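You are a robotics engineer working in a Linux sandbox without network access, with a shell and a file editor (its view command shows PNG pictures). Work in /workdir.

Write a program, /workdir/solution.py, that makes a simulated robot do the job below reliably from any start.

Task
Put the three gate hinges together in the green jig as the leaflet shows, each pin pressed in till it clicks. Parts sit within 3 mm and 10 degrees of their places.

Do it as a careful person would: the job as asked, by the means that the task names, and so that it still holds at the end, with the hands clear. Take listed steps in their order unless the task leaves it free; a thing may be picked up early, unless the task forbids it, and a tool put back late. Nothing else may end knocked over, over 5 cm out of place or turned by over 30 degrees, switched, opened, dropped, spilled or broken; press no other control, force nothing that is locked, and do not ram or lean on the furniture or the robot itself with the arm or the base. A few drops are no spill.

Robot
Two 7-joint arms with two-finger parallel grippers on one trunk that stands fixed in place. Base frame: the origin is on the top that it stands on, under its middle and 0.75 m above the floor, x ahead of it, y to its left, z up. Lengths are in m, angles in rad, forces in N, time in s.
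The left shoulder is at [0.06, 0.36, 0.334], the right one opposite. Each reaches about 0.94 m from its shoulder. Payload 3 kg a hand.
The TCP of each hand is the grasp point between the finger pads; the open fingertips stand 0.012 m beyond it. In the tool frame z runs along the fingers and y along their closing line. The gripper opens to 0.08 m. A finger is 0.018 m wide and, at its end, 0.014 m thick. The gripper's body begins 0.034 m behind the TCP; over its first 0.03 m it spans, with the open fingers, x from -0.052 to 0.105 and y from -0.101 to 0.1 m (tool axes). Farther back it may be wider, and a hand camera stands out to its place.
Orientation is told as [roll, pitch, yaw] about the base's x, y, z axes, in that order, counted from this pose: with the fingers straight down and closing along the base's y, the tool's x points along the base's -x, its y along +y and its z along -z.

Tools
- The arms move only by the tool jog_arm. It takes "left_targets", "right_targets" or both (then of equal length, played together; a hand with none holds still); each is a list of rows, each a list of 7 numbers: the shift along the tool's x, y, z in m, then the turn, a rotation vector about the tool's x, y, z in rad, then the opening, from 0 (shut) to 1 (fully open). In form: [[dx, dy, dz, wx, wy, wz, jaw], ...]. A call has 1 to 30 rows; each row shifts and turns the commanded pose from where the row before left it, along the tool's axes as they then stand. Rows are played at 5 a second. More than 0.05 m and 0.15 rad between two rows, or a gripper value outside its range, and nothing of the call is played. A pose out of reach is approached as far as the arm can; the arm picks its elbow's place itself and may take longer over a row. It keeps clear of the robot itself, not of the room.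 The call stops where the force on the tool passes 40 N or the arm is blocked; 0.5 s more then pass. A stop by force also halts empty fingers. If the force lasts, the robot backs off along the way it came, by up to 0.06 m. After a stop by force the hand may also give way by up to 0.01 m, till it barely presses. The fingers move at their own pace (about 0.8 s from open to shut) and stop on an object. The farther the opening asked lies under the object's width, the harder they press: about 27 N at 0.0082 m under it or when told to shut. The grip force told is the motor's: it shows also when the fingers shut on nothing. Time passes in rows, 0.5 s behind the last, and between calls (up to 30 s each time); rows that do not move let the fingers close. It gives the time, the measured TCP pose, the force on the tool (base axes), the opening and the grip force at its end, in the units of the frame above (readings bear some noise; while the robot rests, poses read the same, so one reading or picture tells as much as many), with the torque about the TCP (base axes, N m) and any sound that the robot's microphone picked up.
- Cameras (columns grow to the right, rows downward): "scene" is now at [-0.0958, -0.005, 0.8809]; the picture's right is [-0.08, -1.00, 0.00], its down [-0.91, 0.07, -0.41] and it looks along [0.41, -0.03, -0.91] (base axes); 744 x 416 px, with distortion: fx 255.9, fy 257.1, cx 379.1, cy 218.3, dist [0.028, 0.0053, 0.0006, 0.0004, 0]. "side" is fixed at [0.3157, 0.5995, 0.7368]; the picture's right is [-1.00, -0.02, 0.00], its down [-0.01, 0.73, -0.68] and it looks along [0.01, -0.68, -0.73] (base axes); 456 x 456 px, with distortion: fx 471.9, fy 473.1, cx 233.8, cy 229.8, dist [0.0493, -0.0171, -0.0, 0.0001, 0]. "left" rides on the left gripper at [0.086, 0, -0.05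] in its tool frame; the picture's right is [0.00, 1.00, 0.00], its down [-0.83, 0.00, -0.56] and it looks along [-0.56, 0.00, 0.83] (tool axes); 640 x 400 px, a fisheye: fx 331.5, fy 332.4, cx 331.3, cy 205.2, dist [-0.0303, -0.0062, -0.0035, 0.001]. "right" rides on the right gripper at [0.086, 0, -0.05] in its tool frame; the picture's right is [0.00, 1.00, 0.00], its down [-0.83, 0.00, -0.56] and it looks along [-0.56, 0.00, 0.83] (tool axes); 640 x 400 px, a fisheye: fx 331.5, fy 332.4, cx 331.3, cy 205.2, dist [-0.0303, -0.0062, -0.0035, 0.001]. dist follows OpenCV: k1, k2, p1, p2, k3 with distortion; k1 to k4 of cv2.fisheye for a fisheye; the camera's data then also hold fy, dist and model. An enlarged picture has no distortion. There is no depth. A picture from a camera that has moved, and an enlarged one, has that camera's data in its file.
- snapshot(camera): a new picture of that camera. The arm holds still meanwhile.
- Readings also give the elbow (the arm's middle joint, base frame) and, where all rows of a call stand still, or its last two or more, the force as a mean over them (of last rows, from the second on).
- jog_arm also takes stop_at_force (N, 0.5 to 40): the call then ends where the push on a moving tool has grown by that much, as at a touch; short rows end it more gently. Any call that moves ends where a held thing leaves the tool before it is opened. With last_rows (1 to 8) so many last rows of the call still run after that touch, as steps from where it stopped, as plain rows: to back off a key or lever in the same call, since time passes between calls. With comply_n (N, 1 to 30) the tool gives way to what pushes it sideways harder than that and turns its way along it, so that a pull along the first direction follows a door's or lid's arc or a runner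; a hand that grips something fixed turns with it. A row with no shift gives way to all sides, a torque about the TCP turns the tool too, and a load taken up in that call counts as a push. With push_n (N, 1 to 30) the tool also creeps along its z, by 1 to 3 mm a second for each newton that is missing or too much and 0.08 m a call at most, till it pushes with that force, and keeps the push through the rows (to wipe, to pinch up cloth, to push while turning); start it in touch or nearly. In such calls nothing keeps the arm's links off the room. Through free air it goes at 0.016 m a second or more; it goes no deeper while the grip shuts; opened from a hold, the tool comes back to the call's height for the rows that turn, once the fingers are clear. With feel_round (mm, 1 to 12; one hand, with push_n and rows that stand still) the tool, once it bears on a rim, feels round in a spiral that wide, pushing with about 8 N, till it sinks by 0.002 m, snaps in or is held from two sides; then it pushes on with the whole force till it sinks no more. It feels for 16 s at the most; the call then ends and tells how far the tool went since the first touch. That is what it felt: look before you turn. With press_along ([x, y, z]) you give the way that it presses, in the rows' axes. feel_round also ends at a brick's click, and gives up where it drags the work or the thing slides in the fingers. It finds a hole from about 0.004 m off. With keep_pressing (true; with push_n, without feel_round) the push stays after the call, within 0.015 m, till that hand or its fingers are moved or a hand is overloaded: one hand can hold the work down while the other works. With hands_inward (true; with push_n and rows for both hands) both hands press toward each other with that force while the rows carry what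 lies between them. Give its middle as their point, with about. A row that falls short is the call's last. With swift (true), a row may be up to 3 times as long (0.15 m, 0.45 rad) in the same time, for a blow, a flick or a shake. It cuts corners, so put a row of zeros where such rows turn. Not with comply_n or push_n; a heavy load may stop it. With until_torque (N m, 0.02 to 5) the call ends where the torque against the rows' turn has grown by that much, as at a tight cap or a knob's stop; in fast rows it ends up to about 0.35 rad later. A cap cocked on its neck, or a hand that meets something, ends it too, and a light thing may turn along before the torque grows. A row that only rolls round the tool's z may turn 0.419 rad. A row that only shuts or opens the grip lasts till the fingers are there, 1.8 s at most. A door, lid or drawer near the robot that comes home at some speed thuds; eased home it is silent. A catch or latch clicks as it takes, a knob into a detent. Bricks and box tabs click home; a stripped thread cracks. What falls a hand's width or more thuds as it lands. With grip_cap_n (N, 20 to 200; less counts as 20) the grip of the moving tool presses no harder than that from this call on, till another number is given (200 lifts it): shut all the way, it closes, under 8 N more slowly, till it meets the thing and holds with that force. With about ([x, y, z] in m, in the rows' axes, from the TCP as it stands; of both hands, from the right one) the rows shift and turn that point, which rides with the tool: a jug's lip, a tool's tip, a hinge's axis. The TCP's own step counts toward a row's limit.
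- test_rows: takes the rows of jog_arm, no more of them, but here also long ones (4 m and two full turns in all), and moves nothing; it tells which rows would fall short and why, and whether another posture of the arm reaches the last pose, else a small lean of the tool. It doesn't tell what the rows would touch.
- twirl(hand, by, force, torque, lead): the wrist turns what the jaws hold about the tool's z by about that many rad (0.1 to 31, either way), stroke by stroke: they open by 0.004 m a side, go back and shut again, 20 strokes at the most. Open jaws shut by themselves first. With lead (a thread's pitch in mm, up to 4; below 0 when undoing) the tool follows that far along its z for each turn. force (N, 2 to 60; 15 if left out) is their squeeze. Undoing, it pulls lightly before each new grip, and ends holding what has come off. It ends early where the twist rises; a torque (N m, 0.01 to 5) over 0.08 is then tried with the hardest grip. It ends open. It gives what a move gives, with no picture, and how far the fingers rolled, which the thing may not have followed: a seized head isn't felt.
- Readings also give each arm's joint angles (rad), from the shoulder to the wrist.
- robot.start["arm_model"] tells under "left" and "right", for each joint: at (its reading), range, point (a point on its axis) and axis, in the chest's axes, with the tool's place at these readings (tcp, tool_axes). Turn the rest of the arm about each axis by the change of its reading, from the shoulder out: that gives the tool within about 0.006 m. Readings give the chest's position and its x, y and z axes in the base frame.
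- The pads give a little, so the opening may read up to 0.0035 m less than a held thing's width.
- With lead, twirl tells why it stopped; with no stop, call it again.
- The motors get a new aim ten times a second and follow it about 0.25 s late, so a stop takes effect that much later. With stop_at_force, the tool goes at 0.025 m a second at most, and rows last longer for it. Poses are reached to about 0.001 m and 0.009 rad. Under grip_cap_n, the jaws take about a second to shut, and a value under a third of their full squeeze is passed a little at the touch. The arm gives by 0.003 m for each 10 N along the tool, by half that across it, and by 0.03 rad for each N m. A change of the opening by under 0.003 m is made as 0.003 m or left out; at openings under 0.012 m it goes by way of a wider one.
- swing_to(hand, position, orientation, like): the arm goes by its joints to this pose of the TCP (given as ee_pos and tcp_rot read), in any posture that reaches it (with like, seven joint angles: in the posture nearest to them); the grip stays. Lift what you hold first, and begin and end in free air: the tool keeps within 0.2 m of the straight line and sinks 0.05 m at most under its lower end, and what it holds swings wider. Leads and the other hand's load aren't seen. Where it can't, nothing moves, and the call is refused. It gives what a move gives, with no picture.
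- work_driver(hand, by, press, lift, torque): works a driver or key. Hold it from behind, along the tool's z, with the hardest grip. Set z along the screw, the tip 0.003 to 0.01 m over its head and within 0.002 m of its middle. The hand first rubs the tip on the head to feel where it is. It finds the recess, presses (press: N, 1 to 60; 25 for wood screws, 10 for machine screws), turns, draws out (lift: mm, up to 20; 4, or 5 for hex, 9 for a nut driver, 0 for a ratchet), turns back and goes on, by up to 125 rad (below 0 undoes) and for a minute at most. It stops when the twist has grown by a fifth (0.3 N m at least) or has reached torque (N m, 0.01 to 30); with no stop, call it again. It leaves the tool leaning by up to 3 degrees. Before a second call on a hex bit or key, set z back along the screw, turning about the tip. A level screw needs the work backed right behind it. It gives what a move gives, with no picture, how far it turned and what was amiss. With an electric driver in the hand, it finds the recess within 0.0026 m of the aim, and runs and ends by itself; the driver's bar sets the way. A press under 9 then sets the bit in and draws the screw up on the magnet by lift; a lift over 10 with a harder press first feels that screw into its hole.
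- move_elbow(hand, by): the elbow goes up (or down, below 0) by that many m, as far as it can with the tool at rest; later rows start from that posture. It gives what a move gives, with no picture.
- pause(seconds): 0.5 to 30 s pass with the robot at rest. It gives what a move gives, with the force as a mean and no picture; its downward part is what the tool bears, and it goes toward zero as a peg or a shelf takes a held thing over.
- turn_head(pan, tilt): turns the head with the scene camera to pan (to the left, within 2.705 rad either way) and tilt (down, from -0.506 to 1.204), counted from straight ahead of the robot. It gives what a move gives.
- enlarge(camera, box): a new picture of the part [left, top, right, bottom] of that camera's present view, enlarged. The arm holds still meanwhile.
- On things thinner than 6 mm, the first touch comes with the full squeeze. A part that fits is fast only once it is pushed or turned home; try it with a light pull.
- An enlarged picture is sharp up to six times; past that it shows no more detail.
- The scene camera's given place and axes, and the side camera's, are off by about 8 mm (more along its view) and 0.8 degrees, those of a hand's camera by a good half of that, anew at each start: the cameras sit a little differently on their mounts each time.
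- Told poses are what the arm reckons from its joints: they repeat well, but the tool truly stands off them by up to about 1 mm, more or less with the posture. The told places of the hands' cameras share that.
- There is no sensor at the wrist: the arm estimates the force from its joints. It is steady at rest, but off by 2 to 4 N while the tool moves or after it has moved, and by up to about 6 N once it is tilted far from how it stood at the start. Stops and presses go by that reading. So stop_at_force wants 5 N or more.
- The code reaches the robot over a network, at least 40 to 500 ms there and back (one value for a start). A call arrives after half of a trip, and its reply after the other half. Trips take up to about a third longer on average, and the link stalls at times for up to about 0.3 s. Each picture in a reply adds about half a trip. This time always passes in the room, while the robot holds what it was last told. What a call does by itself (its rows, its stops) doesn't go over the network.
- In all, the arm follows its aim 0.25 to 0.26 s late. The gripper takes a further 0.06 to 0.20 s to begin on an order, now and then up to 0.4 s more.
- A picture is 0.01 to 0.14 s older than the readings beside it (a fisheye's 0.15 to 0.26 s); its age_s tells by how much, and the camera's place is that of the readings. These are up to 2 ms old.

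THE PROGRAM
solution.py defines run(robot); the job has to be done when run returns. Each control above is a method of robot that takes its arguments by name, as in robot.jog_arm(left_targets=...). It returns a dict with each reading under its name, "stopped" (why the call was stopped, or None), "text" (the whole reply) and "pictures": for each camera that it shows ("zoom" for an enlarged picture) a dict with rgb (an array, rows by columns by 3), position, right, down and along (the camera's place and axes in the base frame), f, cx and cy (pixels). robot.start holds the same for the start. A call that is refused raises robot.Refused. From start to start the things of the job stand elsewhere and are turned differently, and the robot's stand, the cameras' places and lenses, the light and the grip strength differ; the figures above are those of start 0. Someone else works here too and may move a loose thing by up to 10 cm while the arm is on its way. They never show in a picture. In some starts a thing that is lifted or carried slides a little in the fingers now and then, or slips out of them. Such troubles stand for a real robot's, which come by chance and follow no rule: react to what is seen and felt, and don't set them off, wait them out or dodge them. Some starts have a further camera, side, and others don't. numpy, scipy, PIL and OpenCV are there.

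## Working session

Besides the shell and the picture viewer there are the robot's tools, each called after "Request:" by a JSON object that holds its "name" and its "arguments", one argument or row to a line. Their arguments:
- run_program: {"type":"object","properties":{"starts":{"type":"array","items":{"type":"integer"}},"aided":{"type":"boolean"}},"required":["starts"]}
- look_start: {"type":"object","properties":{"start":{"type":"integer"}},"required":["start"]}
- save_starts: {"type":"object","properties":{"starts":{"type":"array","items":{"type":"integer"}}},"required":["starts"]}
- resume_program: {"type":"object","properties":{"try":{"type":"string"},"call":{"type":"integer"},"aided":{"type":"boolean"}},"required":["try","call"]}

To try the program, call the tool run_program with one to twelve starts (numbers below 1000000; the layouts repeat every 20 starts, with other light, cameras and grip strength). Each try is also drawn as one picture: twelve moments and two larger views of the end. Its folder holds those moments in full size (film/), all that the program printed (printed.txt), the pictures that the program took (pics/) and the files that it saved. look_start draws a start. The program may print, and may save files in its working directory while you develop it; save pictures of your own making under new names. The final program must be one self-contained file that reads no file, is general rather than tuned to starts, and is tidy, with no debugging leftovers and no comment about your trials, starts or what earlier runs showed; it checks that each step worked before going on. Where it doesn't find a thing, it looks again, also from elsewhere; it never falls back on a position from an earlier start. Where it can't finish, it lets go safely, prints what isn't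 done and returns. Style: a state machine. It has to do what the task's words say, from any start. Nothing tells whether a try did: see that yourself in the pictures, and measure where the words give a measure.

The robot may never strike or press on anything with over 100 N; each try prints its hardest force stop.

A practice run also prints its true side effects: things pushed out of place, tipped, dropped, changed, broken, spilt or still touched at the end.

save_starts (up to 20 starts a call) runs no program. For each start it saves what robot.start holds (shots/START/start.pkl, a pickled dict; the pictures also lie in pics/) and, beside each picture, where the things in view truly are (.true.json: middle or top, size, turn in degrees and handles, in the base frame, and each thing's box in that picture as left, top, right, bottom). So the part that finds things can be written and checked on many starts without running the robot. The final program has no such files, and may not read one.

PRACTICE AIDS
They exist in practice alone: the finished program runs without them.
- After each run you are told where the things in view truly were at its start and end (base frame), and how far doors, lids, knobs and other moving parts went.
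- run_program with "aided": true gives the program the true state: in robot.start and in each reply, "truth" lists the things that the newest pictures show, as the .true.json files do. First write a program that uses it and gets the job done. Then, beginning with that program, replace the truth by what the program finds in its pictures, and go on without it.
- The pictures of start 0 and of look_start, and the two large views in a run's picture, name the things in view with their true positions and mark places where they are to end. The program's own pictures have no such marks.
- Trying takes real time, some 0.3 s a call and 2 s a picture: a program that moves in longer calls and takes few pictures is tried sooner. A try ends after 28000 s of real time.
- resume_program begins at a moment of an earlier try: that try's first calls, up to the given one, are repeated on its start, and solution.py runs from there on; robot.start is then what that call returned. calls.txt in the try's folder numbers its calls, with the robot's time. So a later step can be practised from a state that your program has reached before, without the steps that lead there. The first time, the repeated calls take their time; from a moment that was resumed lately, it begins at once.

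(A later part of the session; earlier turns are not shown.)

```bash
cd /workdir && cat src/a_head.py src/b_geom.py src/c_kin.py src/d_space.py src/e_rig.py
```

```text
"""Assemble three lift-off gate hinges in their jig."""

from collections import namedtuple
from enum import Enum, auto
from itertools import product

import cv2
import numpy as np
from scipy.ndimage import gaussian_filter1d, maximum_filter1d, minimum_filter1d
from scipy.optimize import least_squares, linear_sum_assignment
from scipy.spatial.transform import Rotation

HANDS = ("left", "right")
OTHER = {"left": "right", "right": "left"}
UP = np.array([0.0, 0.0, 1.0])
MM = 0.001


# ---------------------------------------------------------------- poses

POINTING_DOWN = np.diag([-1.0, 1.0, -1.0])


def unit(v):
    return v / (np.linalg.norm(v, axis=-1, keepdims=True) + 1e-12)


def wrap(angle):
    return (angle + np.pi) % (2 * np.pi) - np.pi


def turn(rotvec):
    return Rotation.from_rotvec(rotvec).as_matrix()


def about_z(angle):
    return turn(np.multiply.outer(angle, UP))


def transposed(m):
    return np.swapaxes(m, -1, -2)


def pose(place=(0, 0, 0), axes=np.eye(3)):
    result = np.eye(4)
    result[:3, :3], result[:3, 3] = axes, place
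    return result


def standing(x, y, z, yaw=0.0):
    return pose((x, y, z), about_z(yaw))


def tool_down(place, yaw, pitch=0.0):
    return pose(place, about_z(yaw) @ POINTING_DOWN @ turn((0, pitch, 0)))


def shifted(frame, by):
    return pose(by) @ frame


def inverse(frame):
    return np.linalg.inv(frame)


def apply(frame, points):
    return np.asarray(points) @ frame[:3, :3].T + frame[:3, 3]


def yaw_of(frame):
    return np.arctan2(frame[1, 0], frame[0, 0])


def lean_of(frame):
    return np.arccos(np.clip(frame[2, 2], -1, 1))


def difference(a, b):
    """Shift and turn that lead from pose a to pose b, in the outer axes."""
    return np.r_[b[:3, 3] - a[:3, 3], Rotation.from_matrix(b[:3, :3] @ a[:3, :3].T).as_rotvec()]


def apart(a, b):
    """The level distance between two frames."""
    return np.linalg.norm(a[:2, 3] - b[:2, 3])


def nudged(frame, step):
    """The pose shifted and turned about its own origin, in the outer axes."""
    return pose(frame[:3, 3] + step[:3], turn(step[3:]) @ frame[:3, :3])


# ---------------------------------------------------------------- arm model

LINK_A = (0, 0, 0, 0.0825, -0.0825, 0, 0.088)
LINK_D = (0.333, 0, 0.316, 0, 0.384, 0, 0)
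LINK_TWIST = turn(np.outer((0, -1, 1, 1, -1, 1, 1), (np.pi / 2, 0, 0)))
TOOL_LENGTH = 0.207
ARM_FOOT = {"left": np.array([0.06, 0.36, 0.001]), "right": np.array([0.06, -0.36, 0.001])}
JOINT_SIGN = {"left": np.array([-1, 1, -1, -1, -1, -1, -1]), "right": np.array([1, 1, 1, -1, 1, -1, 1])}
JOINT_ZERO = {"left": np.array([0, 0, 0, 0, 0, np.pi, -np.pi / 4]),
              "right": np.array([0, 0, 0, 0, 0, np.pi, np.pi / 4])}
JOINT_LOW = np.array([-2.862, -1.727, -2.862, 0.105, -2.862, -0.575, -3.647])
JOINT_HIGH = np.array([2.862, 1.727, 2.862, 3.036, 2.862, 3.124, 2.076])

# Balls (x, y, z, radius) that cover the seven links and the gripper's body.
LINK_BALLS = (
    [(0, -.075, 0, .055), (0, -.03, 0, .058), (0, -.04, -.06, .055), (0, -.015, -.11, .057), (0, 0, -.16, .057)],
    [(0, 0, .03, .058), (0, 0, .075, .055), (0, -.06, .04, .055), (0, -.11, .015, .057), (0, -.16, 0, .057)],
    [(0, 0, -.1, .057), (.02, .01, -.055, .055), (.0825, .06, 0, .053), (.0825, .025, 0, .055)],
    [(0, 0, .025, .055), (0, 0, .06, .053), (-.0825, .1, 0, .056), (-.06, .055, .015, .054)],
    [(0, 0, -.22, .056), (0, .035, -.18, .045), (0, .07, -.13, .036), (0, .085, -.09, .034),
     (0, .09, -.05, .036), (0, .08, 0, .048), (0, .04, 0, .048)],
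    [(0, 0, .005, .049), (.045, 0, .005, .047), (.088, .04, 0, .043), (.088, -.01, 0, .045)],
    [(0, 0, .075, .044), (.04, .04, .083, .026), (.058, .058, .083, .022)],
    [(0, y, -.088, .031) for y in (-.074, -.037, 0, .037, .074)]
    + [(0, y, -.058, .024) for y in (-.08, -.053, -.027, 0, .027, .053, .08)]
    + [(0, -.091, -.046, .014), (0, .091, -.046, .014), (-.029, 0, -.058, .024), (.029, 0, -.058, .024)]
    + [(.096, -.012, -.045, .009), (.096, .012, -.045, .009), (.093, 0, -.064, .02), (.06, 0, -.075, .018)],
)
BALL_LINK = np.array([link for link, balls in enumerate(LINK_BALLS, 1) for _ in balls])
BALLS = np.array([ball for balls in LINK_BALLS for ball in balls])


def link_frames(hand, joints):
    """Frames of the foot, the links and the tool, for each row of joint angles."""
    angles = np.atleast_2d(joints) * JOINT_SIGN[hand] + JOINT_ZERO[hand]
    frames = np.tile(pose(ARM_FOOT[hand]), (len(angles), 9, 1, 1))
    step = np.tile(np.eye(4), (len(angles), 1, 1))
    for i, twist in enumerate(LINK_TWIST):
        step[:, :3, :3] = twist @ about_z(angles[:, i])
        step[:, :3, 3] = twist @ (LINK_A[i], 0, LINK_D[i])
        frames[:, i + 1] = frames[:, i] @ step
    frames[:, 8] = frames[:, 7] @ standing(0, 0, TOOL_LENGTH, np.pi - JOINT_ZERO[hand][6])
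    return frames


def postures(hand, tool, count=72):
    """Joint angles that put the tool at a pose, sampled along the last joint."""
    sign, zero = JOINT_SIGN[hand], JOINT_ZERO[hand]
    t7 = np.linspace(JOINT_LOW[6], JOINT_HIGH[6], count) * sign[6] + zero[6]
    axes6 = tool[:3, :3] @ about_z(zero[6] - np.pi) @ transposed(LINK_TWIST[6] @ about_z(t7))
    wrist = tool[:3, 3] - TOOL_LENGTH * tool[:3, 2] - LINK_A[6] * axes6[:, :, 0]
    back = np.einsum("nji,nj->ni", axes6, ARM_FOOT[hand] + LINK_D[0] * UP - wrist)
    upper, fore = np.hypot(LINK_D[2], LINK_A[3]), np.hypot(LINK_D[4], LINK_A[3])
    cosine = (upper ** 2 + fore ** 2 - (back ** 2).sum(1)) / (2 * upper * fore)
    t4 = (np.arccos(np.clip(cosine, -1, 1)) - np.pi
          - np.arctan2(LINK_A[3], LINK_D[2]) - np.arctan2(LINK_A[3], LINK_D[4]))
    elbow = LINK_TWIST[3] @ about_z(t4)
    shoulder = np.einsum("nji,j->ni", elbow, (-LINK_A[3], 0, -LINK_D[2])) - (LINK_A[4], LINK_D[4], 0)
    sine = back[:, 2] / shoulder[:, 0]
    reached = (np.abs(cosine) < 1) & (np.abs(sine) < 1)
    middle, found = (JOINT_LOW + JOINT_HIGH) / 2, []
    first = np.arcsin(np.clip(sine, -1, 1))
    for t5 in (first, np.pi - first):
        t6 = np.arctan2(shoulder[:, 1], shoulder[:, 0] * np.cos(t5)) - np.arctan2(back[:, 1], back[:, 0])
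        axes3 = axes6 @ transposed(elbow @ LINK_TWIST[4] @ about_z(t5) @ LINK_TWIST[5] @ about_z(t6))
        for side in (1, -1):
            t1 = np.arctan2(side * axes3[:, 1, 2], side * axes3[:, 0, 2])
            t2 = side * np.arccos(np.clip(axes3[:, 2, 2], -1, 1))
            t3 = np.arctan2(side * axes3[:, 2, 1], -side * axes3[:, 2, 0])
            joints = wrap((np.stack([t1, t2, t3, t4, t5, t6, t7], 1) - zero) * sign - middle) + middle
            found.append(joints[reached & (joint_room(joints) > 0)])
    return np.concatenate(found)


def joint_room(joints):
    return np.minimum(joints - JOINT_LOW, JOINT_HIGH - joints).min(-1)


def tool_rates(hand, frames):
    """How fast each joint shifts and turns the tool."""
    axes = frames[:, 1:8, :3, 2] * JOINT_SIGN[hand][:, None]
    return np.concatenate([np.cross(axes, frames[:, 8:, :3, 3] - frames[:, 1:8, :3, 3]), axes], 2)


def agility(hand, frames):
    """How far the arm is from a singular posture."""
    rates = tool_rates(hand, frames)
    return np.sqrt(np.abs(np.linalg.eigvalsh(transposed(rates) @ rates)[:, 0]))


def glide(hand, joints, goals):
    """Postures along straight tool moves (one goal for each row of joints), by least joint motion."""
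    joints = np.atleast_2d(joints)
    goals = np.broadcast_to(goals, (len(joints), 4, 4))

    def gap(tools):
        twist = Rotation.from_matrix(goals[:, :3, :3] @ transposed(tools[:, :3, :3])).as_rotvec()
        return np.c_[goals[:, :3, 3] - tools[:, :3, 3], twist]

    steps = 2 + int((np.abs(gap(link_frames(hand, joints)[:, 8])) / ((0.01,) * 3 + (0.1,) * 3)).max())
    track = [joints]
    for left in [*range(steps, 0, -1), 1]:
        frames = link_frames(hand, track[-1])
        rates = tool_rates(hand, frames)
        weights = np.linalg.solve(transposed(rates) @ rates + 1e-6 * np.eye(6), gap(frames[:, 8])[..., None] / left)
        track.append(track[-1] + (rates @ weights)[..., 0])
    return np.stack(track, 1)


# ---------------------------------------------------------------- free space

SELF_PAIRS = np.nonzero((BALL_LINK[:, None] <= 2) & (BALL_LINK[None] >= 5)
                        | (BALL_LINK[:, None] == 5) & (BALLS[:, None, 2] < -0.1) & (BALL_LINK[None] == 8))
MOVING = BALL_LINK >= 3
GAP_ROBOT, GAP_THINGS, GAP_JOINT = 0.023, 0.004, 0.04

# Near a singular posture, or folded with its elbow far out, the robot takes ways of its own, blind to the room.
LEAST_AGILITY = 0.03
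FOLDED_OUTWARD = np.array([2.8, 1.05, 0.42])

# The robot keeps a wide sleeve round each forearm free of the other arm and of the head's mast.
SLEEVE = np.array([(0, 0, z, 0.122) for z in (0, -0.06, -0.12, -0.19, -0.26)])
FOOT_DRUM, FOOT_RADIUS = (0.052, 0.36, 0.124), 0.094
MAST = np.linspace((0, 0, 0.1, -0.006), (-0.07, 0, 0.6, -0.006), 10)


def block(frame, low, high):
    """An obstacle: a box between two corners in the given frame."""
    low, high = np.array(low, float), np.array(high, float)
    return frame @ pose((low + high) / 2), (high - low) / 2


FIXTURES = [
    block(pose(), (-0.11, -0.024, 0), (0.074, 0.024, 0.097)),
    block(pose(), (-0.05, -0.05, 0), (0.05, 0.05, 0.05)),
    block(pose((0, 0, 0.09), turn((0, -0.14, 0))), (-0.025, -0.025, 0), (0.025, 0.025, 0.9)),
    block(pose((-0.1, 0, 0.9)), (-0.08, -0.1, -0.08), (0.08, 0.1, 0.1)),
]


def finger_balls(opening):
    return np.array([(0, side * (opening / 2 + out), z, radius) for side in (-1, 1)
                     for out, z, radius in ((.007, -.001, .009), (.009, -.012, .011), (.016, -.025, .013))])


def ball_places(frames, links, balls):
    frames = frames[:, links]
    return np.einsum("nkij,kj->nki", frames[..., :3, :3], balls[:, :3]) + frames[..., :3, 3]


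def box_gaps(places, radii, boxes):
    """Least distance between balls and boxes, for each row of places."""
    least = np.full(len(places), np.inf)
    for frame, half in boxes:
        outside = np.abs((places - frame[:3, 3]) @ frame[:3, :3]) - half
        gaps = np.linalg.norm(np.maximum(outside, 0), axis=2) + np.minimum(outside.max(2), 0) - radii
        least = np.minimum(least, gaps.min(1))
    return least


def ball_gaps(places, radii, balls):
    """Least distance between moving balls and fixed ones, for each row of places."""
    squares = (places ** 2).sum(2)[..., None] + (balls[:, :3] ** 2).sum(1) - 2 * places @ balls[:, :3].T
    return ((np.sqrt(np.abs(squares)) - balls[:, 3]).min(2) - radii).min(1)


def foot_gaps(places, radii):
    """Least distance between balls and the drums that the robot keeps free round the feet of its arms."""
    out = np.hypot(places[..., 0] - FOOT_DRUM[0], np.abs(places[..., 1]) - FOOT_DRUM[1]) - FOOT_RADIUS
    return (np.hypot(np.maximum(out, 0), np.maximum(places[..., 2] - FOOT_DRUM[2], 0)) - radii).min(1)


class Space:
    """Where one arm may go while the other stands still; without other_joints, as if that were away.

    extra are the balls that ride on the tool: its fingers and its load. A bolder arm goes nearer to things."""

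    def __init__(self, hand, other_joints, boxes, extra, boldness=3.0):
        self.hand, self.boxes, self.extra, self.boldness = hand, FIXTURES + boxes, extra, boldness
        self.other = MAST
        if other_joints is not None:
            frames = link_frames(OTHER[hand], other_joints)
            links, balls = np.r_[BALL_LINK, [5] * len(SLEEVE), 8], np.r_[BALLS, SLEEVE, [(0, 0, 0, 0.06)]]
            self.other = np.r_[MAST, np.c_[ball_places(frames, links, balls)[0], balls[:, 3]]]

    def slack(self, joints):
        """How much more room than needed each posture leaves (below 0: too little)."""
        joints = np.atleast_2d(joints)
        frames = link_frames(self.hand, joints)
        places, radii = ball_places(frames, BALL_LINK, BALLS), BALLS[:, 3]
        a, b = SELF_PAIRS
        own = (np.linalg.norm(places[:, a] - places[:, b], axis=2) - radii[a] - radii[b]).min(1)
        feet = foot_gaps(places[:, MOVING], radii[MOVING])
        places = np.concatenate([places[:, MOVING], ball_places(frames, [8] * len(self.extra), self.extra)], 1)
        radii = np.r_[radii[MOVING], self.extra[:, 3]]
        arms = ball_gaps(places, radii, self.other)
        sleeve = ball_gaps(ball_places(frames, [5] * len(SLEEVE), SLEEVE), SLEEVE[:, 3], self.other)
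        things = np.minimum(box_gaps(places, radii, self.boxes), (places[..., 2] - radii).min(1))
        return np.min([np.min([own, feet, arms, sleeve], axis=0) - GAP_ROBOT, self.boldness * (things - GAP_THINGS),
                       0.25 * (joint_room(joints) - GAP_JOINT), agility(self.hand, frames) - LEAST_AGILITY,
                       0.25 * (FOLDED_OUTWARD - joints[:, 3:6] * (1, -1, 1)).max(1)], axis=0)

    def route(self, start, goal, tries=2400):
        """Postures between which the joints may move straight; None where there is no way."""
        ends = np.array([start, goal])
        end_slack = self.slack(ends)
        end_tools = link_frames(self.hand, ends)[:, 8, :3, 3]

        def clear(way):
            away = np.linalg.norm(link_frames(self.hand, way)[:, None, 8, :3, 3] - end_tools, axis=2)
            wanted = np.minimum((end_slack - 0.002 + 0.1 * away).min(1), 0.012)
            return self.slack(way) >= wanted

        def straight(a, b):
            way = np.linspace(a, b, 3 + int(np.abs(b - a) @ (12, 12, 12, 12, 6, 6, 4)))
            return clear(way[1::4]).all() and clear(way).all()

        def length(way):
            return (np.linalg.norm(np.diff(way, axis=0) * (1, 1, 1, 1, .6, .6, .3), axis=1) + 0.1).sum()

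        if straight(start, goal):
            return [goal]
        random, trees, ways = np.random.default_rng(0), ([[start]], [[goal]]), []
        shares = random.uniform(size=(tries, 1)) + random.normal(size=(tries, 7)) * random.uniform(0, 0.6, (tries, 1))
        strays = random.normal(size=(tries, 7)) * random.uniform(0.04, np.linspace(0.25, 1, tries))[:, None]
        vias = start + (goal - start) * np.clip(shares, 0, 1) + strays
        for via in (via for batch in np.array_split(vias, 24) for via in batch[clear(batch)]):
            links = []
            for tree in trees:
                nearest = tree[:1] + sorted(tree[1:], key=lambda way: length([way[-1], via]))[:3]
                link = next((way + [via] for way in nearest if straight(way[-1], via)), None)
                if link:
                    tree.append(link)
                    links.append(link)
            if len(links) == 2:
                ways.append(links[0] + links[1][-2::-1])
            if len(ways) >= 8:
                break
        if not ways:
            return None
        way, i = min(ways, key=length), 1
        while i < len(way) - 1:
            if straight(way[i - 1], way[i + 1]):
                del way[i]
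            else:
                i += 1
        return way[1:]


# ---------------------------------------------------------------- robot

FULL_OPENING = 0.08
REST_POSTURES = np.array([(a, -0.45, heading - a, 2.0, 0, 1.55, 0)
                          for a, heading in ((0, 0), (.3, 0), (-.3, 0), (.6, 0), (-.6, 0), (1., 0), (-1., 0))])


class Trouble(Exception):
    """A step did not go as intended."""


class Slipped(Trouble):
    """The part is no longer between the fingers."""


class Rig:
    """The two arms, moved in the base frame."""

    def __init__(self, robot):
        self.robot, self.reading = robot, robot.start
        self.aim, self.clicked = {hand: FULL_OPENING for hand in HANDS}, False

    def call(self, tool, **arguments):
        try:
            reply = getattr(self.robot, tool)(**arguments)
        except self.robot.Refused as refusal:
            raise Trouble(f"{tool} was refused: {refusal}") from None
        if "left_ee_pos" in reply:
            self.reading = reply
        self.clicked |= any(sound in str(reply.get("heard")) for sound in ("snap", "click"))
        if "left the tool" in (reply["stopped"] or ""):
            raise Slipped("the part slipped out of the fingers")
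        return reply

    def tool(self, hand):
        axes = Rotation.from_euler("xyz", self.reading[hand + "_tcp_rot"]).as_matrix()
        return pose(self.reading[hand + "_ee_pos"], axes @ POINTING_DOWN)

    def joints(self, hand):
        return np.array(self.reading[hand + "_joint angles"])

    def opening(self, hand):
        return self.reading[hand + "_gripper_width"]

    def play(self, hand, rows, tool="jog_arm", **options):
        jaw = float(np.clip(self.aim[hand] / FULL_OPENING, 0, 1))
        return self.call(tool, **{hand + "_targets": [[*map(float, row), jaw] for row in rows]}, **options)

    def rows(self, hand, goals, strides):
        """Rows, no longer than the strides, that lead the tool straight from pose to pose."""
        tool, rows = self.tool(hand), []
        for goal, stride in zip(goals, np.broadcast_to(strides, len(goals))):
            gap = difference(tool, goal)
            count = 1 + int(max(np.linalg.norm(gap[:3]) / stride, np.linalg.norm(gap[3:]) / 0.1))
            axes = turn(np.outer(np.arange(count) / count, gap[3:])) @ tool[:3, :3]
            rows.extend(np.c_[gap[:3] @ axes, gap[3:] @ axes] / count)
            tool = goal
        return rows

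    def jog(self, hand, *goals, strides=0.01, **options):
        return self.play(hand, self.rows(hand, goals, strides), **options)

    def reaches(self, hand, goal):
        return "fall short" not in self.play(hand, self.rows(hand, [goal], 0.02), "test_rows")["text"]

    def push_down(self, hand, force):
        down = -UP @ self.tool(hand)[:3, :3]
        self.play(hand, np.zeros((8, 6)), push_n=force, press_along=down.tolist())

    def set_opening(self, hand, opening):
        self.aim[hand] = opening
        self.play(hand, np.zeros((1, 6)))

    def swing(self, hand, joints):
        """Move the joints straight to a posture, in pieces short enough for the robot to accept.

        Gives how far the joints ended from it."""
        way = np.linspace(self.joints(hand), joints, 25)
        tools = link_frames(hand, way)[:, 8]
        done, end = 0, len(way) - 1
        while done < end:
            places = tools[done:end + 1, :3, 3]
            stray = np.linalg.norm(places - np.linspace(places[0], places[-1], len(places)), axis=1).max()
            if stray > 0.15 or places[:, 2].min() < places[[0, -1], 2].min() - 0.035:
                end -= 1
                continue
            angles = Rotation.from_matrix(tools[end, :3, :3] @ POINTING_DOWN).as_euler("xyz")
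            try:
                reply = self.call("swing_to", hand=hand, position=tools[end, :3, 3].tolist(),
                                  orientation=angles.tolist(), like=way[end].tolist())
            except Trouble as trouble:
                if isinstance(trouble, Slipped) or end == done + 1 or np.abs(way[end] - way[done]).max() < 0.25:
                    raise
                end = done + max(1, (end - done) // 3)
                continue
            if reply["stopped"]:
                raise Trouble(reply["stopped"])
            done, end = end, len(way) - 1
        return np.abs(self.joints(hand) - joints).max()
```

```bash
cd /workdir && cat src/f_shape.py src/g_things.py
```

```text
# ---------------------------------------------------------------- shapes

RAY_STEPS = np.geomspace(0.001, 0.16, 44)


class Shape:
    """The edges and the solid pieces of a thing, in its own frame.

    Seen side on, rings show as short strokes: they get fewer points then, and the sides of rods get more."""

    def __init__(self, side_on=False):
        self.edges, self.solids, self.rods, self.balls = [], [], [], []
        self.ring_thinning, self.side_count = (3, 28) if side_on else (1, 12)

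    def line(self, a, b, count=12):
        a, b = np.array(a, float), np.array(b, float)
        self.edges.append(np.c_[np.linspace(a, b, count + 2)[1:-1], np.tile(unit(b - a), (count, 1))])

    def frame(self, corners, count=12):
        for a, b in zip(corners, np.roll(corners, 1, 0)):
            self.line(a, b, count)

    def ring(self, radius, z, centre=(0, 0), gap=0.0, count=48):
        count //= self.ring_thinning
        angle = gap + (np.arange(count) + 0.5) * 2 * (np.pi - gap) / count
        out = np.c_[np.cos(angle), np.sin(angle), 0 * angle]
        self.edges.append(np.c_[(*centre, z) + radius * out, np.cross(UP, out)])

    def slab(self, low, high):
        def inside(points, margin):
            return np.all([(axis > a - margin) & (axis < b + margin) for axis, a, b in zip(points, low, high)], axis=0)
        self.solids.append(inside)

    def rod(self, radius, low, high, centre=(0, 0), bore=-1.0, outlined=True):
        def inside(points, margin):
            x, y, z = points
            out = np.sqrt((x - centre[0]) ** 2 + (y - centre[1]) ** 2)
            return (out < radius + margin) & (out > bore - margin) & (z > low - margin) & (z < high + margin)
        self.solids.append(inside)
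        if outlined:
            self.rods.append((radius, low, high, np.array(centre)))

    def ball(self, radius, z):
        def inside(points, margin):
            return points[0] ** 2 + points[1] ** 2 + (points[2] - z) ** 2 < (radius + margin) ** 2
        self.solids.append(inside)
        self.balls.append((radius, z * UP))

    def outline(self, eye):
        """Points and directions of the edges, with the silhouettes seen from eye."""
        extra = Shape()
        for radius, low, high, centre in self.rods:
            dx, dy = eye[:2] - centre
            spread = np.arccos(min(1.0, radius / np.hypot(dx, dy)))
            for angle in np.arctan2(dy, dx) + np.array([-spread, spread]):
                side = centre + radius * np.array([np.cos(angle), np.sin(angle)])
                extra.line((*side, low), (*side, high), self.side_count)
        for radius, centre in self.balls:
            toward, near = unit(eye - centre), radius / np.linalg.norm(eye - centre)
            across = unit(np.cross(toward, (0.01, 0.02, 1)))
            out = turn(np.outer(np.arange(40) * np.pi / 20, toward)) @ across
            extra.edges.append(np.c_[centre + radius * (near * toward + np.sqrt(1 - near ** 2) * out), np.cross(toward, out)])
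        edges = np.concatenate(self.edges + extra.edges)
        return edges[:, :3], edges[:, 3:]

    def hides(self, points, eye, margin):
        """Which points lie behind this shape, grown by margin."""
        rays = np.ascontiguousarray(points.T[..., None] + unit(eye - points).T[..., None] * RAY_STEPS)
        hidden = np.zeros(len(points), bool)
        for inside in self.solids:
            hidden |= inside(rays, margin).any(1)
        return hidden


# ---------------------------------------------------------------- the things of the job

SIZES = ("small", "medium", "large")
BARREL_RADIUS = np.array([10.5, 12.0, 13.5]) * MM
BARREL_HEIGHT = np.array([42.0, 49.0, 56.0]) * MM
BLADE_REACH = np.array([52.5, 61.0, 69.5]) * MM
BLADE_THICKNESS = 4 * MM
PIN_RADIUS = np.array([6.0, 7.0, 8.0]) * MM
PIN_LENGTH, PIN_DEPTH, WASHER_HEIGHT = 52 * MM, 22 * MM, 5 * MM
PLATE_TOP, SOCKET_TOP, BOARD_TOP, PIN_BLOCK_TOP, POST_TOP = 12 * MM, 28 * MM, 11 * MM, 27 * MM, 20 * MM
JIG_HALF, PIN_BLOCK_HALF = np.array([0.065, 0.13]), np.array([0.09, 0.022])
SOCKETS = np.array([(-0.015, y) for y in (0.085, 0.0, -0.085)])
FINGER_WIDTH, FINGERTIP = 18 * MM, 12 * MM
LEAFLET_HALF_WIDTH, LEAFLET_LENGTH, LEAFLET_LEAN = 0.21, 0.306, np.radians(30)

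# A way to hold a part: the width between the fingers and the poses of the tool, in the part's frame, that serve alike.
Grip = namedtuple("Grip", "cost width tools")


def rectangle(x0, x1, y0, y1, z):
    return np.array([(x0, y0, z), (x1, y0, z), (x1, y1, z), (x0, y1, z)])


def gripper_shape(opening):
    shape = Shape()
    shape.slab((-0.022, -0.104, -0.1), (0.022, 0.104, -0.035))
    for side in (-1, 1):
        for inner, outer, back, front in ((0.0005, 0.015, -0.011, 0.0125), (0.009, 0.028, -0.04, -0.008)):
            low, high = sorted(side * (opening / 2 + np.array([inner, outer])))
            shape.slab((-0.0105, low, back), (0.0105, high, front))
    return shape


def jig_shape():
    """The jig, with x along its slots."""
    shape = Shape()
    x, y = JIG_HALF - 1.25 * MM
    shape.frame(rectangle(-x, x, -y, y, PLATE_TOP), 24)
    shape.slab((-x, -y, 0), (x, y, PLATE_TOP))
    for centre, radius in zip(SOCKETS, BARREL_RADIUS):
        for wider, z in ((5.6, SOCKET_TOP), (2.0, SOCKET_TOP), (0.46, SOCKET_TOP - 1.5 * MM), (5.6, PLATE_TOP)):
            shape.ring(radius + wider * MM, z, centre, gap=0.45, count=40)
        shape.rod(radius + 5.6 * MM, PLATE_TOP, SOCKET_TOP, centre, bore=radius + 2 * MM)
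        near, far = centre[0] + 35.9 * MM, centre[0] + 50.05 * MM
        for side in (-1, 1):
            low, high = sorted(centre[1] + side * np.array([4.54, 8.07]) * MM)
            for z in (PLATE_TOP, 23 * MM):
                shape.frame(rectangle(near, far, low, high, z), 4)
            shape.slab((near, low - 2 * MM * (side > 0), 0), (far, high + 2 * MM * (side < 0), 20 * MM))
            shape.slab((near, low, 0), (far, high, 23 * MM))
    return shape


def leaflet_shape():
    """The leaflet on its stand, with x away from the reader: the sheet and its three darkest drawings."""
    shape, face = Shape(), pose(axes=turn((0, LEAFLET_LEAN, 0)))
    for corners, count in (([(210, 3), (-210, 3), (-210, 305), (210, 305)], 16),
                           ([(-107, 13), (-160, 13), (-160, 118), (-107, 118)], 9),
                           ([(195, 203), (163, 217), (104, 184), (135, 170)], 6),
                           ([(92, 68), (5, 24), (-47, 44), (5, 24)], 6)):
        shape.frame(apply(face, np.insert(corners, 0, 0, axis=1) * MM), count)
    return shape


def barrel_shape(size, upper, notch=0.0, side_on=False):
    shape, radius, height = Shape(side_on), BARREL_RADIUS[size], BARREL_HEIGHT[size]
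    bore = PIN_RADIUS[size] + 0.2 * MM
    shape.ring(radius, 0.5 * MM, gap=notch)
    if upper:
        shape.rod(radius, 0.5 * MM, height - 0.9 * MM)
        shape.ring(radius, height - 0.9 * MM, gap=notch)
        shape.ball(0.61 * radius, height + 2.5 * MM + 0.515 * radius)
    else:
        shape.rod(radius, 0.5 * MM, height - 0.5 * MM, bore=bore + 0.8 * MM)
        shape.ring(radius - 0.1 * MM, height - 0.3 * MM, gap=notch)
        shape.ring(bore + 0.8 * MM, height, count=36)
        shape.ring(bore, height - 0.8 * MM, count=24)
    return shape


def with_blade(shape, size):
    """The shape with a leaf's blade added, along x."""
    start, end, low, high = BARREL_RADIUS[size], BLADE_REACH[size] - 0.2 * MM, 0.3 * MM, BARREL_HEIGHT[size] - 0.35 * MM
    for y in (-1.95 * MM, 1.95 * MM):
        shape.line((start, y, low), (end, y, low), 16)
        shape.line((start, y, high), (end, y, high), 20)
        shape.line((end, y, low), (end, y, high), shape.side_count)
    for z in (low, high):
        shape.line((end, -2 * MM, z), (end, 2 * MM, z), 4)
    shape.slab((start - MM, -1.95 * MM, 0), (end, 1.95 * MM, high))
    return shape


def pin_shape(size, in_block=False, side_on=False):
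    shape, radius = Shape(side_on), PIN_RADIUS[size]
    foot = PIN_BLOCK_TOP - BOARD_TOP if in_block else 0.7 * MM
    shape.rod(radius, foot, PIN_LENGTH - MM)
    shape.ring(radius + 1.5 * MM * in_block, foot)
    shape.ring(radius, PIN_LENGTH - MM)
    shape.ring(radius - MM, PIN_LENGTH)
    return shape


def washer_shape(size):
    shape, radius, bore = Shape(), BARREL_RADIUS[size], PIN_RADIUS[size] + 0.3 * MM
    shape.rod(radius, 0, WASHER_HEIGHT - 0.4 * MM, bore=bore + 0.6 * MM, outlined=False)
    shape.ring(radius, 0.35 * MM)
    shape.ring(radius, WASHER_HEIGHT - 0.4 * MM)
    shape.ring(bore + 0.6 * MM, WASHER_HEIGHT, count=36)
    shape.ring(bore, WASHER_HEIGHT - 0.6 * MM, count=24)
    return shape


class Part:
    """A loose part: what it is, where it belongs in the jig and where it was last seen.

    Its frame has z along its axis, from its foot. core is its shape as stored, less a blade. It enters its seat
    depth above it, and goes down without force till stand_off above it."""

    def __init__(self, kind, size):
        self.kind, self.size, self.name = kind, size, f"{SIZES[size]} {kind}"
        self.frame, self.home, self.seated = None, None, False
        self.tries, self.bad_grips, self.false_leads = 0, set(), []
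        self.radius, self.height, self.reach, self.stand_off = BARREL_RADIUS[size], BARREL_HEIGHT[size], 0.0, 0.0
        self.store_level, shoulder = BOARD_TOP, PLATE_TOP + BARREL_HEIGHT[size]
        if kind == "pin":
            self.shape, self.core = pin_shape(size), pin_shape(size, in_block=True)
            self.radius, self.height, self.grip_level = PIN_RADIUS[size], PIN_LENGTH, PIN_LENGTH - 6 * MM
            level, self.depth, self.stand_off = shoulder - PIN_DEPTH, PIN_DEPTH, 5 * MM
        elif kind == "washer":
            self.shape = self.core = washer_shape(size)
            self.height, self.grip_level, self.store_level = WASHER_HEIGHT, WASHER_HEIGHT / 2, POST_TOP
            level, self.depth, self.stand_off = shoulder, PIN_LENGTH - PIN_DEPTH, 3 * MM
        else:
            upper = kind == "upper leaf"
            self.shape, self.core = with_blade(barrel_shape(size, upper, 0.2), size), barrel_shape(size, upper)
            self.reach, self.grip_level = BLADE_REACH[size], self.height - (5 if upper else 8) * MM
            self.height += upper * (2.5 * MM + 1.125 * self.radius)
            level = shoulder + WASHER_HEIGHT if upper else PLATE_TOP
            self.depth = PIN_LENGTH - PIN_DEPTH - WASHER_HEIGHT if upper else SOCKET_TOP - PLATE_TOP
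        self.seat = standing(*SOCKETS[size], level, np.pi * (kind == "upper leaf"))
        # A round part shares edges with the part below its seat, so more of it has to be seen there.
        self.convincing = 0.42 if self.reach else 0.52

    def hang_heights(self):
        """How far above its seat the part may have got stuck."""
        return np.arange(0, self.depth if self.kind == "washer" else 13 * MM, 4 * MM)

    def stored(self):
        """Whether the part stands where it was laid out."""
        known = self.frame is not None and self.home is not None
        return known and apart(self.frame, self.home) < 5 * MM and lean_of(self.frame) < 0.3

    def upright(self, frame):
        return standing(*apply(frame, self.grip_level * UP) - self.grip_level * UP, yaw_of(frame))

    def corners(self, frame):
        r = self.radius
        points = [*rectangle(-r, r, -r, r, 0), *rectangle(-r, r, -r, r, self.height)]
        return apply(frame, points + [(self.reach, 0, 0), (self.reach, 0, self.grip_level)])

    def boxes(self):
        r = self.radius
        boxes = [block(self.frame, (-r, -r, 0), (r, r, self.height))]
        if self.reach:
            boxes.append(block(self.frame, (0, -2 * MM, 0), (self.reach, 2 * MM, BARREL_HEIGHT[self.size])))
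        return boxes

    def balls(self, in_hand):
        """Balls in the tool's frame that cover the part while it is held."""
        r = self.radius
        levels = np.linspace(min(r, self.height) / 2, self.height - min(r, self.height) / 2, 3)
        middles = [(x, 0, z) for x in np.linspace(0, self.reach - r / 2, 4 if self.reach else 1) for z in levels]
        return np.c_[apply(in_hand, middles), np.full(len(middles), 1.1 * r)]

    def grips(self):
        """The ways to hold the part, handiest first."""
        def tools(out, spins, lean, short=(0, 0, 0)):
            return [standing(out, 0, self.grip_level, np.radians(spin))
                    @ pose(axes=POINTING_DOWN @ turn((0, np.radians(lean), 0))) @ pose(short) for spin in spins]

        round_about = range(0, 360, 15)
        if self.kind == "pin":
            return [Grip(abs(lean) / 25, 2 * self.radius, tools(0, round_about, lean)) for lean in (0, -10, 10, -20, 20)]
        if self.kind == "washer" and not self.stored():
            return [Grip(abs(lean) / 8, 2 * self.radius, tools(0, round_about, lean, (0, 0, -(10.2 + abs(lean) / 7) * MM)))
                    for lean in (0, -8, 8)]
        if self.kind == "washer":
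            return [Grip(abs(lean) / 25 + 60 * out, 2 * self.radius, tools(0, round_about, lean, (out, 0, -7.5 * MM)))
                    for lean, out in ((0, 0), (-8, 0), (8, 0), (-16, 0), (16, 0), (-16, 4 * MM), (-21, 5 * MM))]
        grips = [Grip(abs(by) / 300 + abs(lean) / 25 + 0.8 * (side == 0), 2 * self.radius, tools(0, [side + by], lean))
                 for side, turns in ((180, (0, -15, 15, -30, 30)), (0, (0, -30, 30)))
                 for by in turns for lean in (0, -10, 10)]
        grips += [Grip(0.4 + 20 * out + abs(lean) / 25, BLADE_THICKNESS, tools(out, [side], lean))
                  for out in (self.radius + 15 * MM, self.reach - 11 * MM) for side in (180, 0) for lean in (0, -10, 10)]
        return sorted(grips, key=lambda grip: grip.cost)


class Bench:
    """What is known of the things on the top."""

    def __init__(self):
        self.parts = [Part(kind, size) for kind in ("lower leaf", "pin", "washer", "upper leaf") for size in range(3)]
        self.jig_shape, self.jig, self.leaflet, self.pin_block = jig_shape(), None, None, None
        self.surveyed = False

    def stack(self, size):
        return [part for part in self.parts if part.size == size and part.seated]

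    def place_jig(self, frame):
        self.jig = frame
        for part in self.parts:
            if part.seated:
                part.frame = frame @ part.seat

    def note(self, part, frame):
        """Note where a part was seen (None: nowhere), and whether that is its place in the jig."""
        part.frame, part.seated = frame, False
        if frame is not None:
            gap = difference(self.jig @ part.seat, frame)
            turned = part.reach and np.linalg.norm(gap[3:]) > np.radians(6)
            part.seated = np.linalg.norm(gap[:2]) < 2.5 * MM and abs(gap[2]) < 2 * MM and not turned

    def room_for_washers(self):
        """How near the washers on the pin board are to the foot of an arm."""
        washers = [part.frame for part in self.parts if part.kind == "washer" and part.stored()]
        if self.pin_block is None or not washers:
            return np.inf
        return min(apart(frame, pose(foot)) for frame in washers for foot in ARM_FOOT.values())

    def shift_pin_board(self, by):
        self.pin_block = shifted(self.pin_block, by)
        for part in self.parts:
            if not part.reach and part.home is not None:
                if part.stored():
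                    part.frame = shifted(part.frame, by)
                part.home = shifted(part.home, by)

    def boxes(self, without=()):
        """The obstacles for the arms; where the things are not known yet, the room that they may take."""
        known = [part for part in self.parts if part.frame is not None]
        side = max([0.58] + [0.115 - part.frame[1, 3] for part in known])
        boxes = [block(pose(), (-1, -2, 0), (1, -side, 2)), block(pose(), (0.63, -1, 0), (1, 1, 2))]
        if self.leaflet is None:
            boxes.append(block(pose(), (0.1, -1, 0), (1, 1, 0.28)))
        else:
            face = self.leaflet @ pose(axes=turn((0, LEAFLET_LEAN, 0)))
            boxes.append(block(face, (-0.005, -LEAFLET_HALF_WIDTH - 0.005, 0), (0.05, LEAFLET_HALF_WIDTH + 0.005, LEAFLET_LENGTH)))
        if not self.surveyed:
            boxes.append(block(pose(), (0.1, -1, 0), (1, 1, 0.09)))
        if self.pin_block is not None:
            boxes.append(block(self.pin_block, (*-PIN_BLOCK_HALF, 0), (*PIN_BLOCK_HALF, PIN_BLOCK_TOP)))
        if self.jig is not None:
            boxes.append(block(self.jig, (*-JIG_HALF, 0), (*JIG_HALF, PLATE_TOP)))
        return boxes + [box for part in known if part not in without for box in part.boxes()]

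    def screens(self, near, without=()):
        """The shapes that may hide something at the place near."""
        return [(part.shape, part.frame) for part in self.parts if part.frame is not None and part not in without
                and np.linalg.norm(part.frame[:2, 3] - near[:2, 3]) < 0.12]
```

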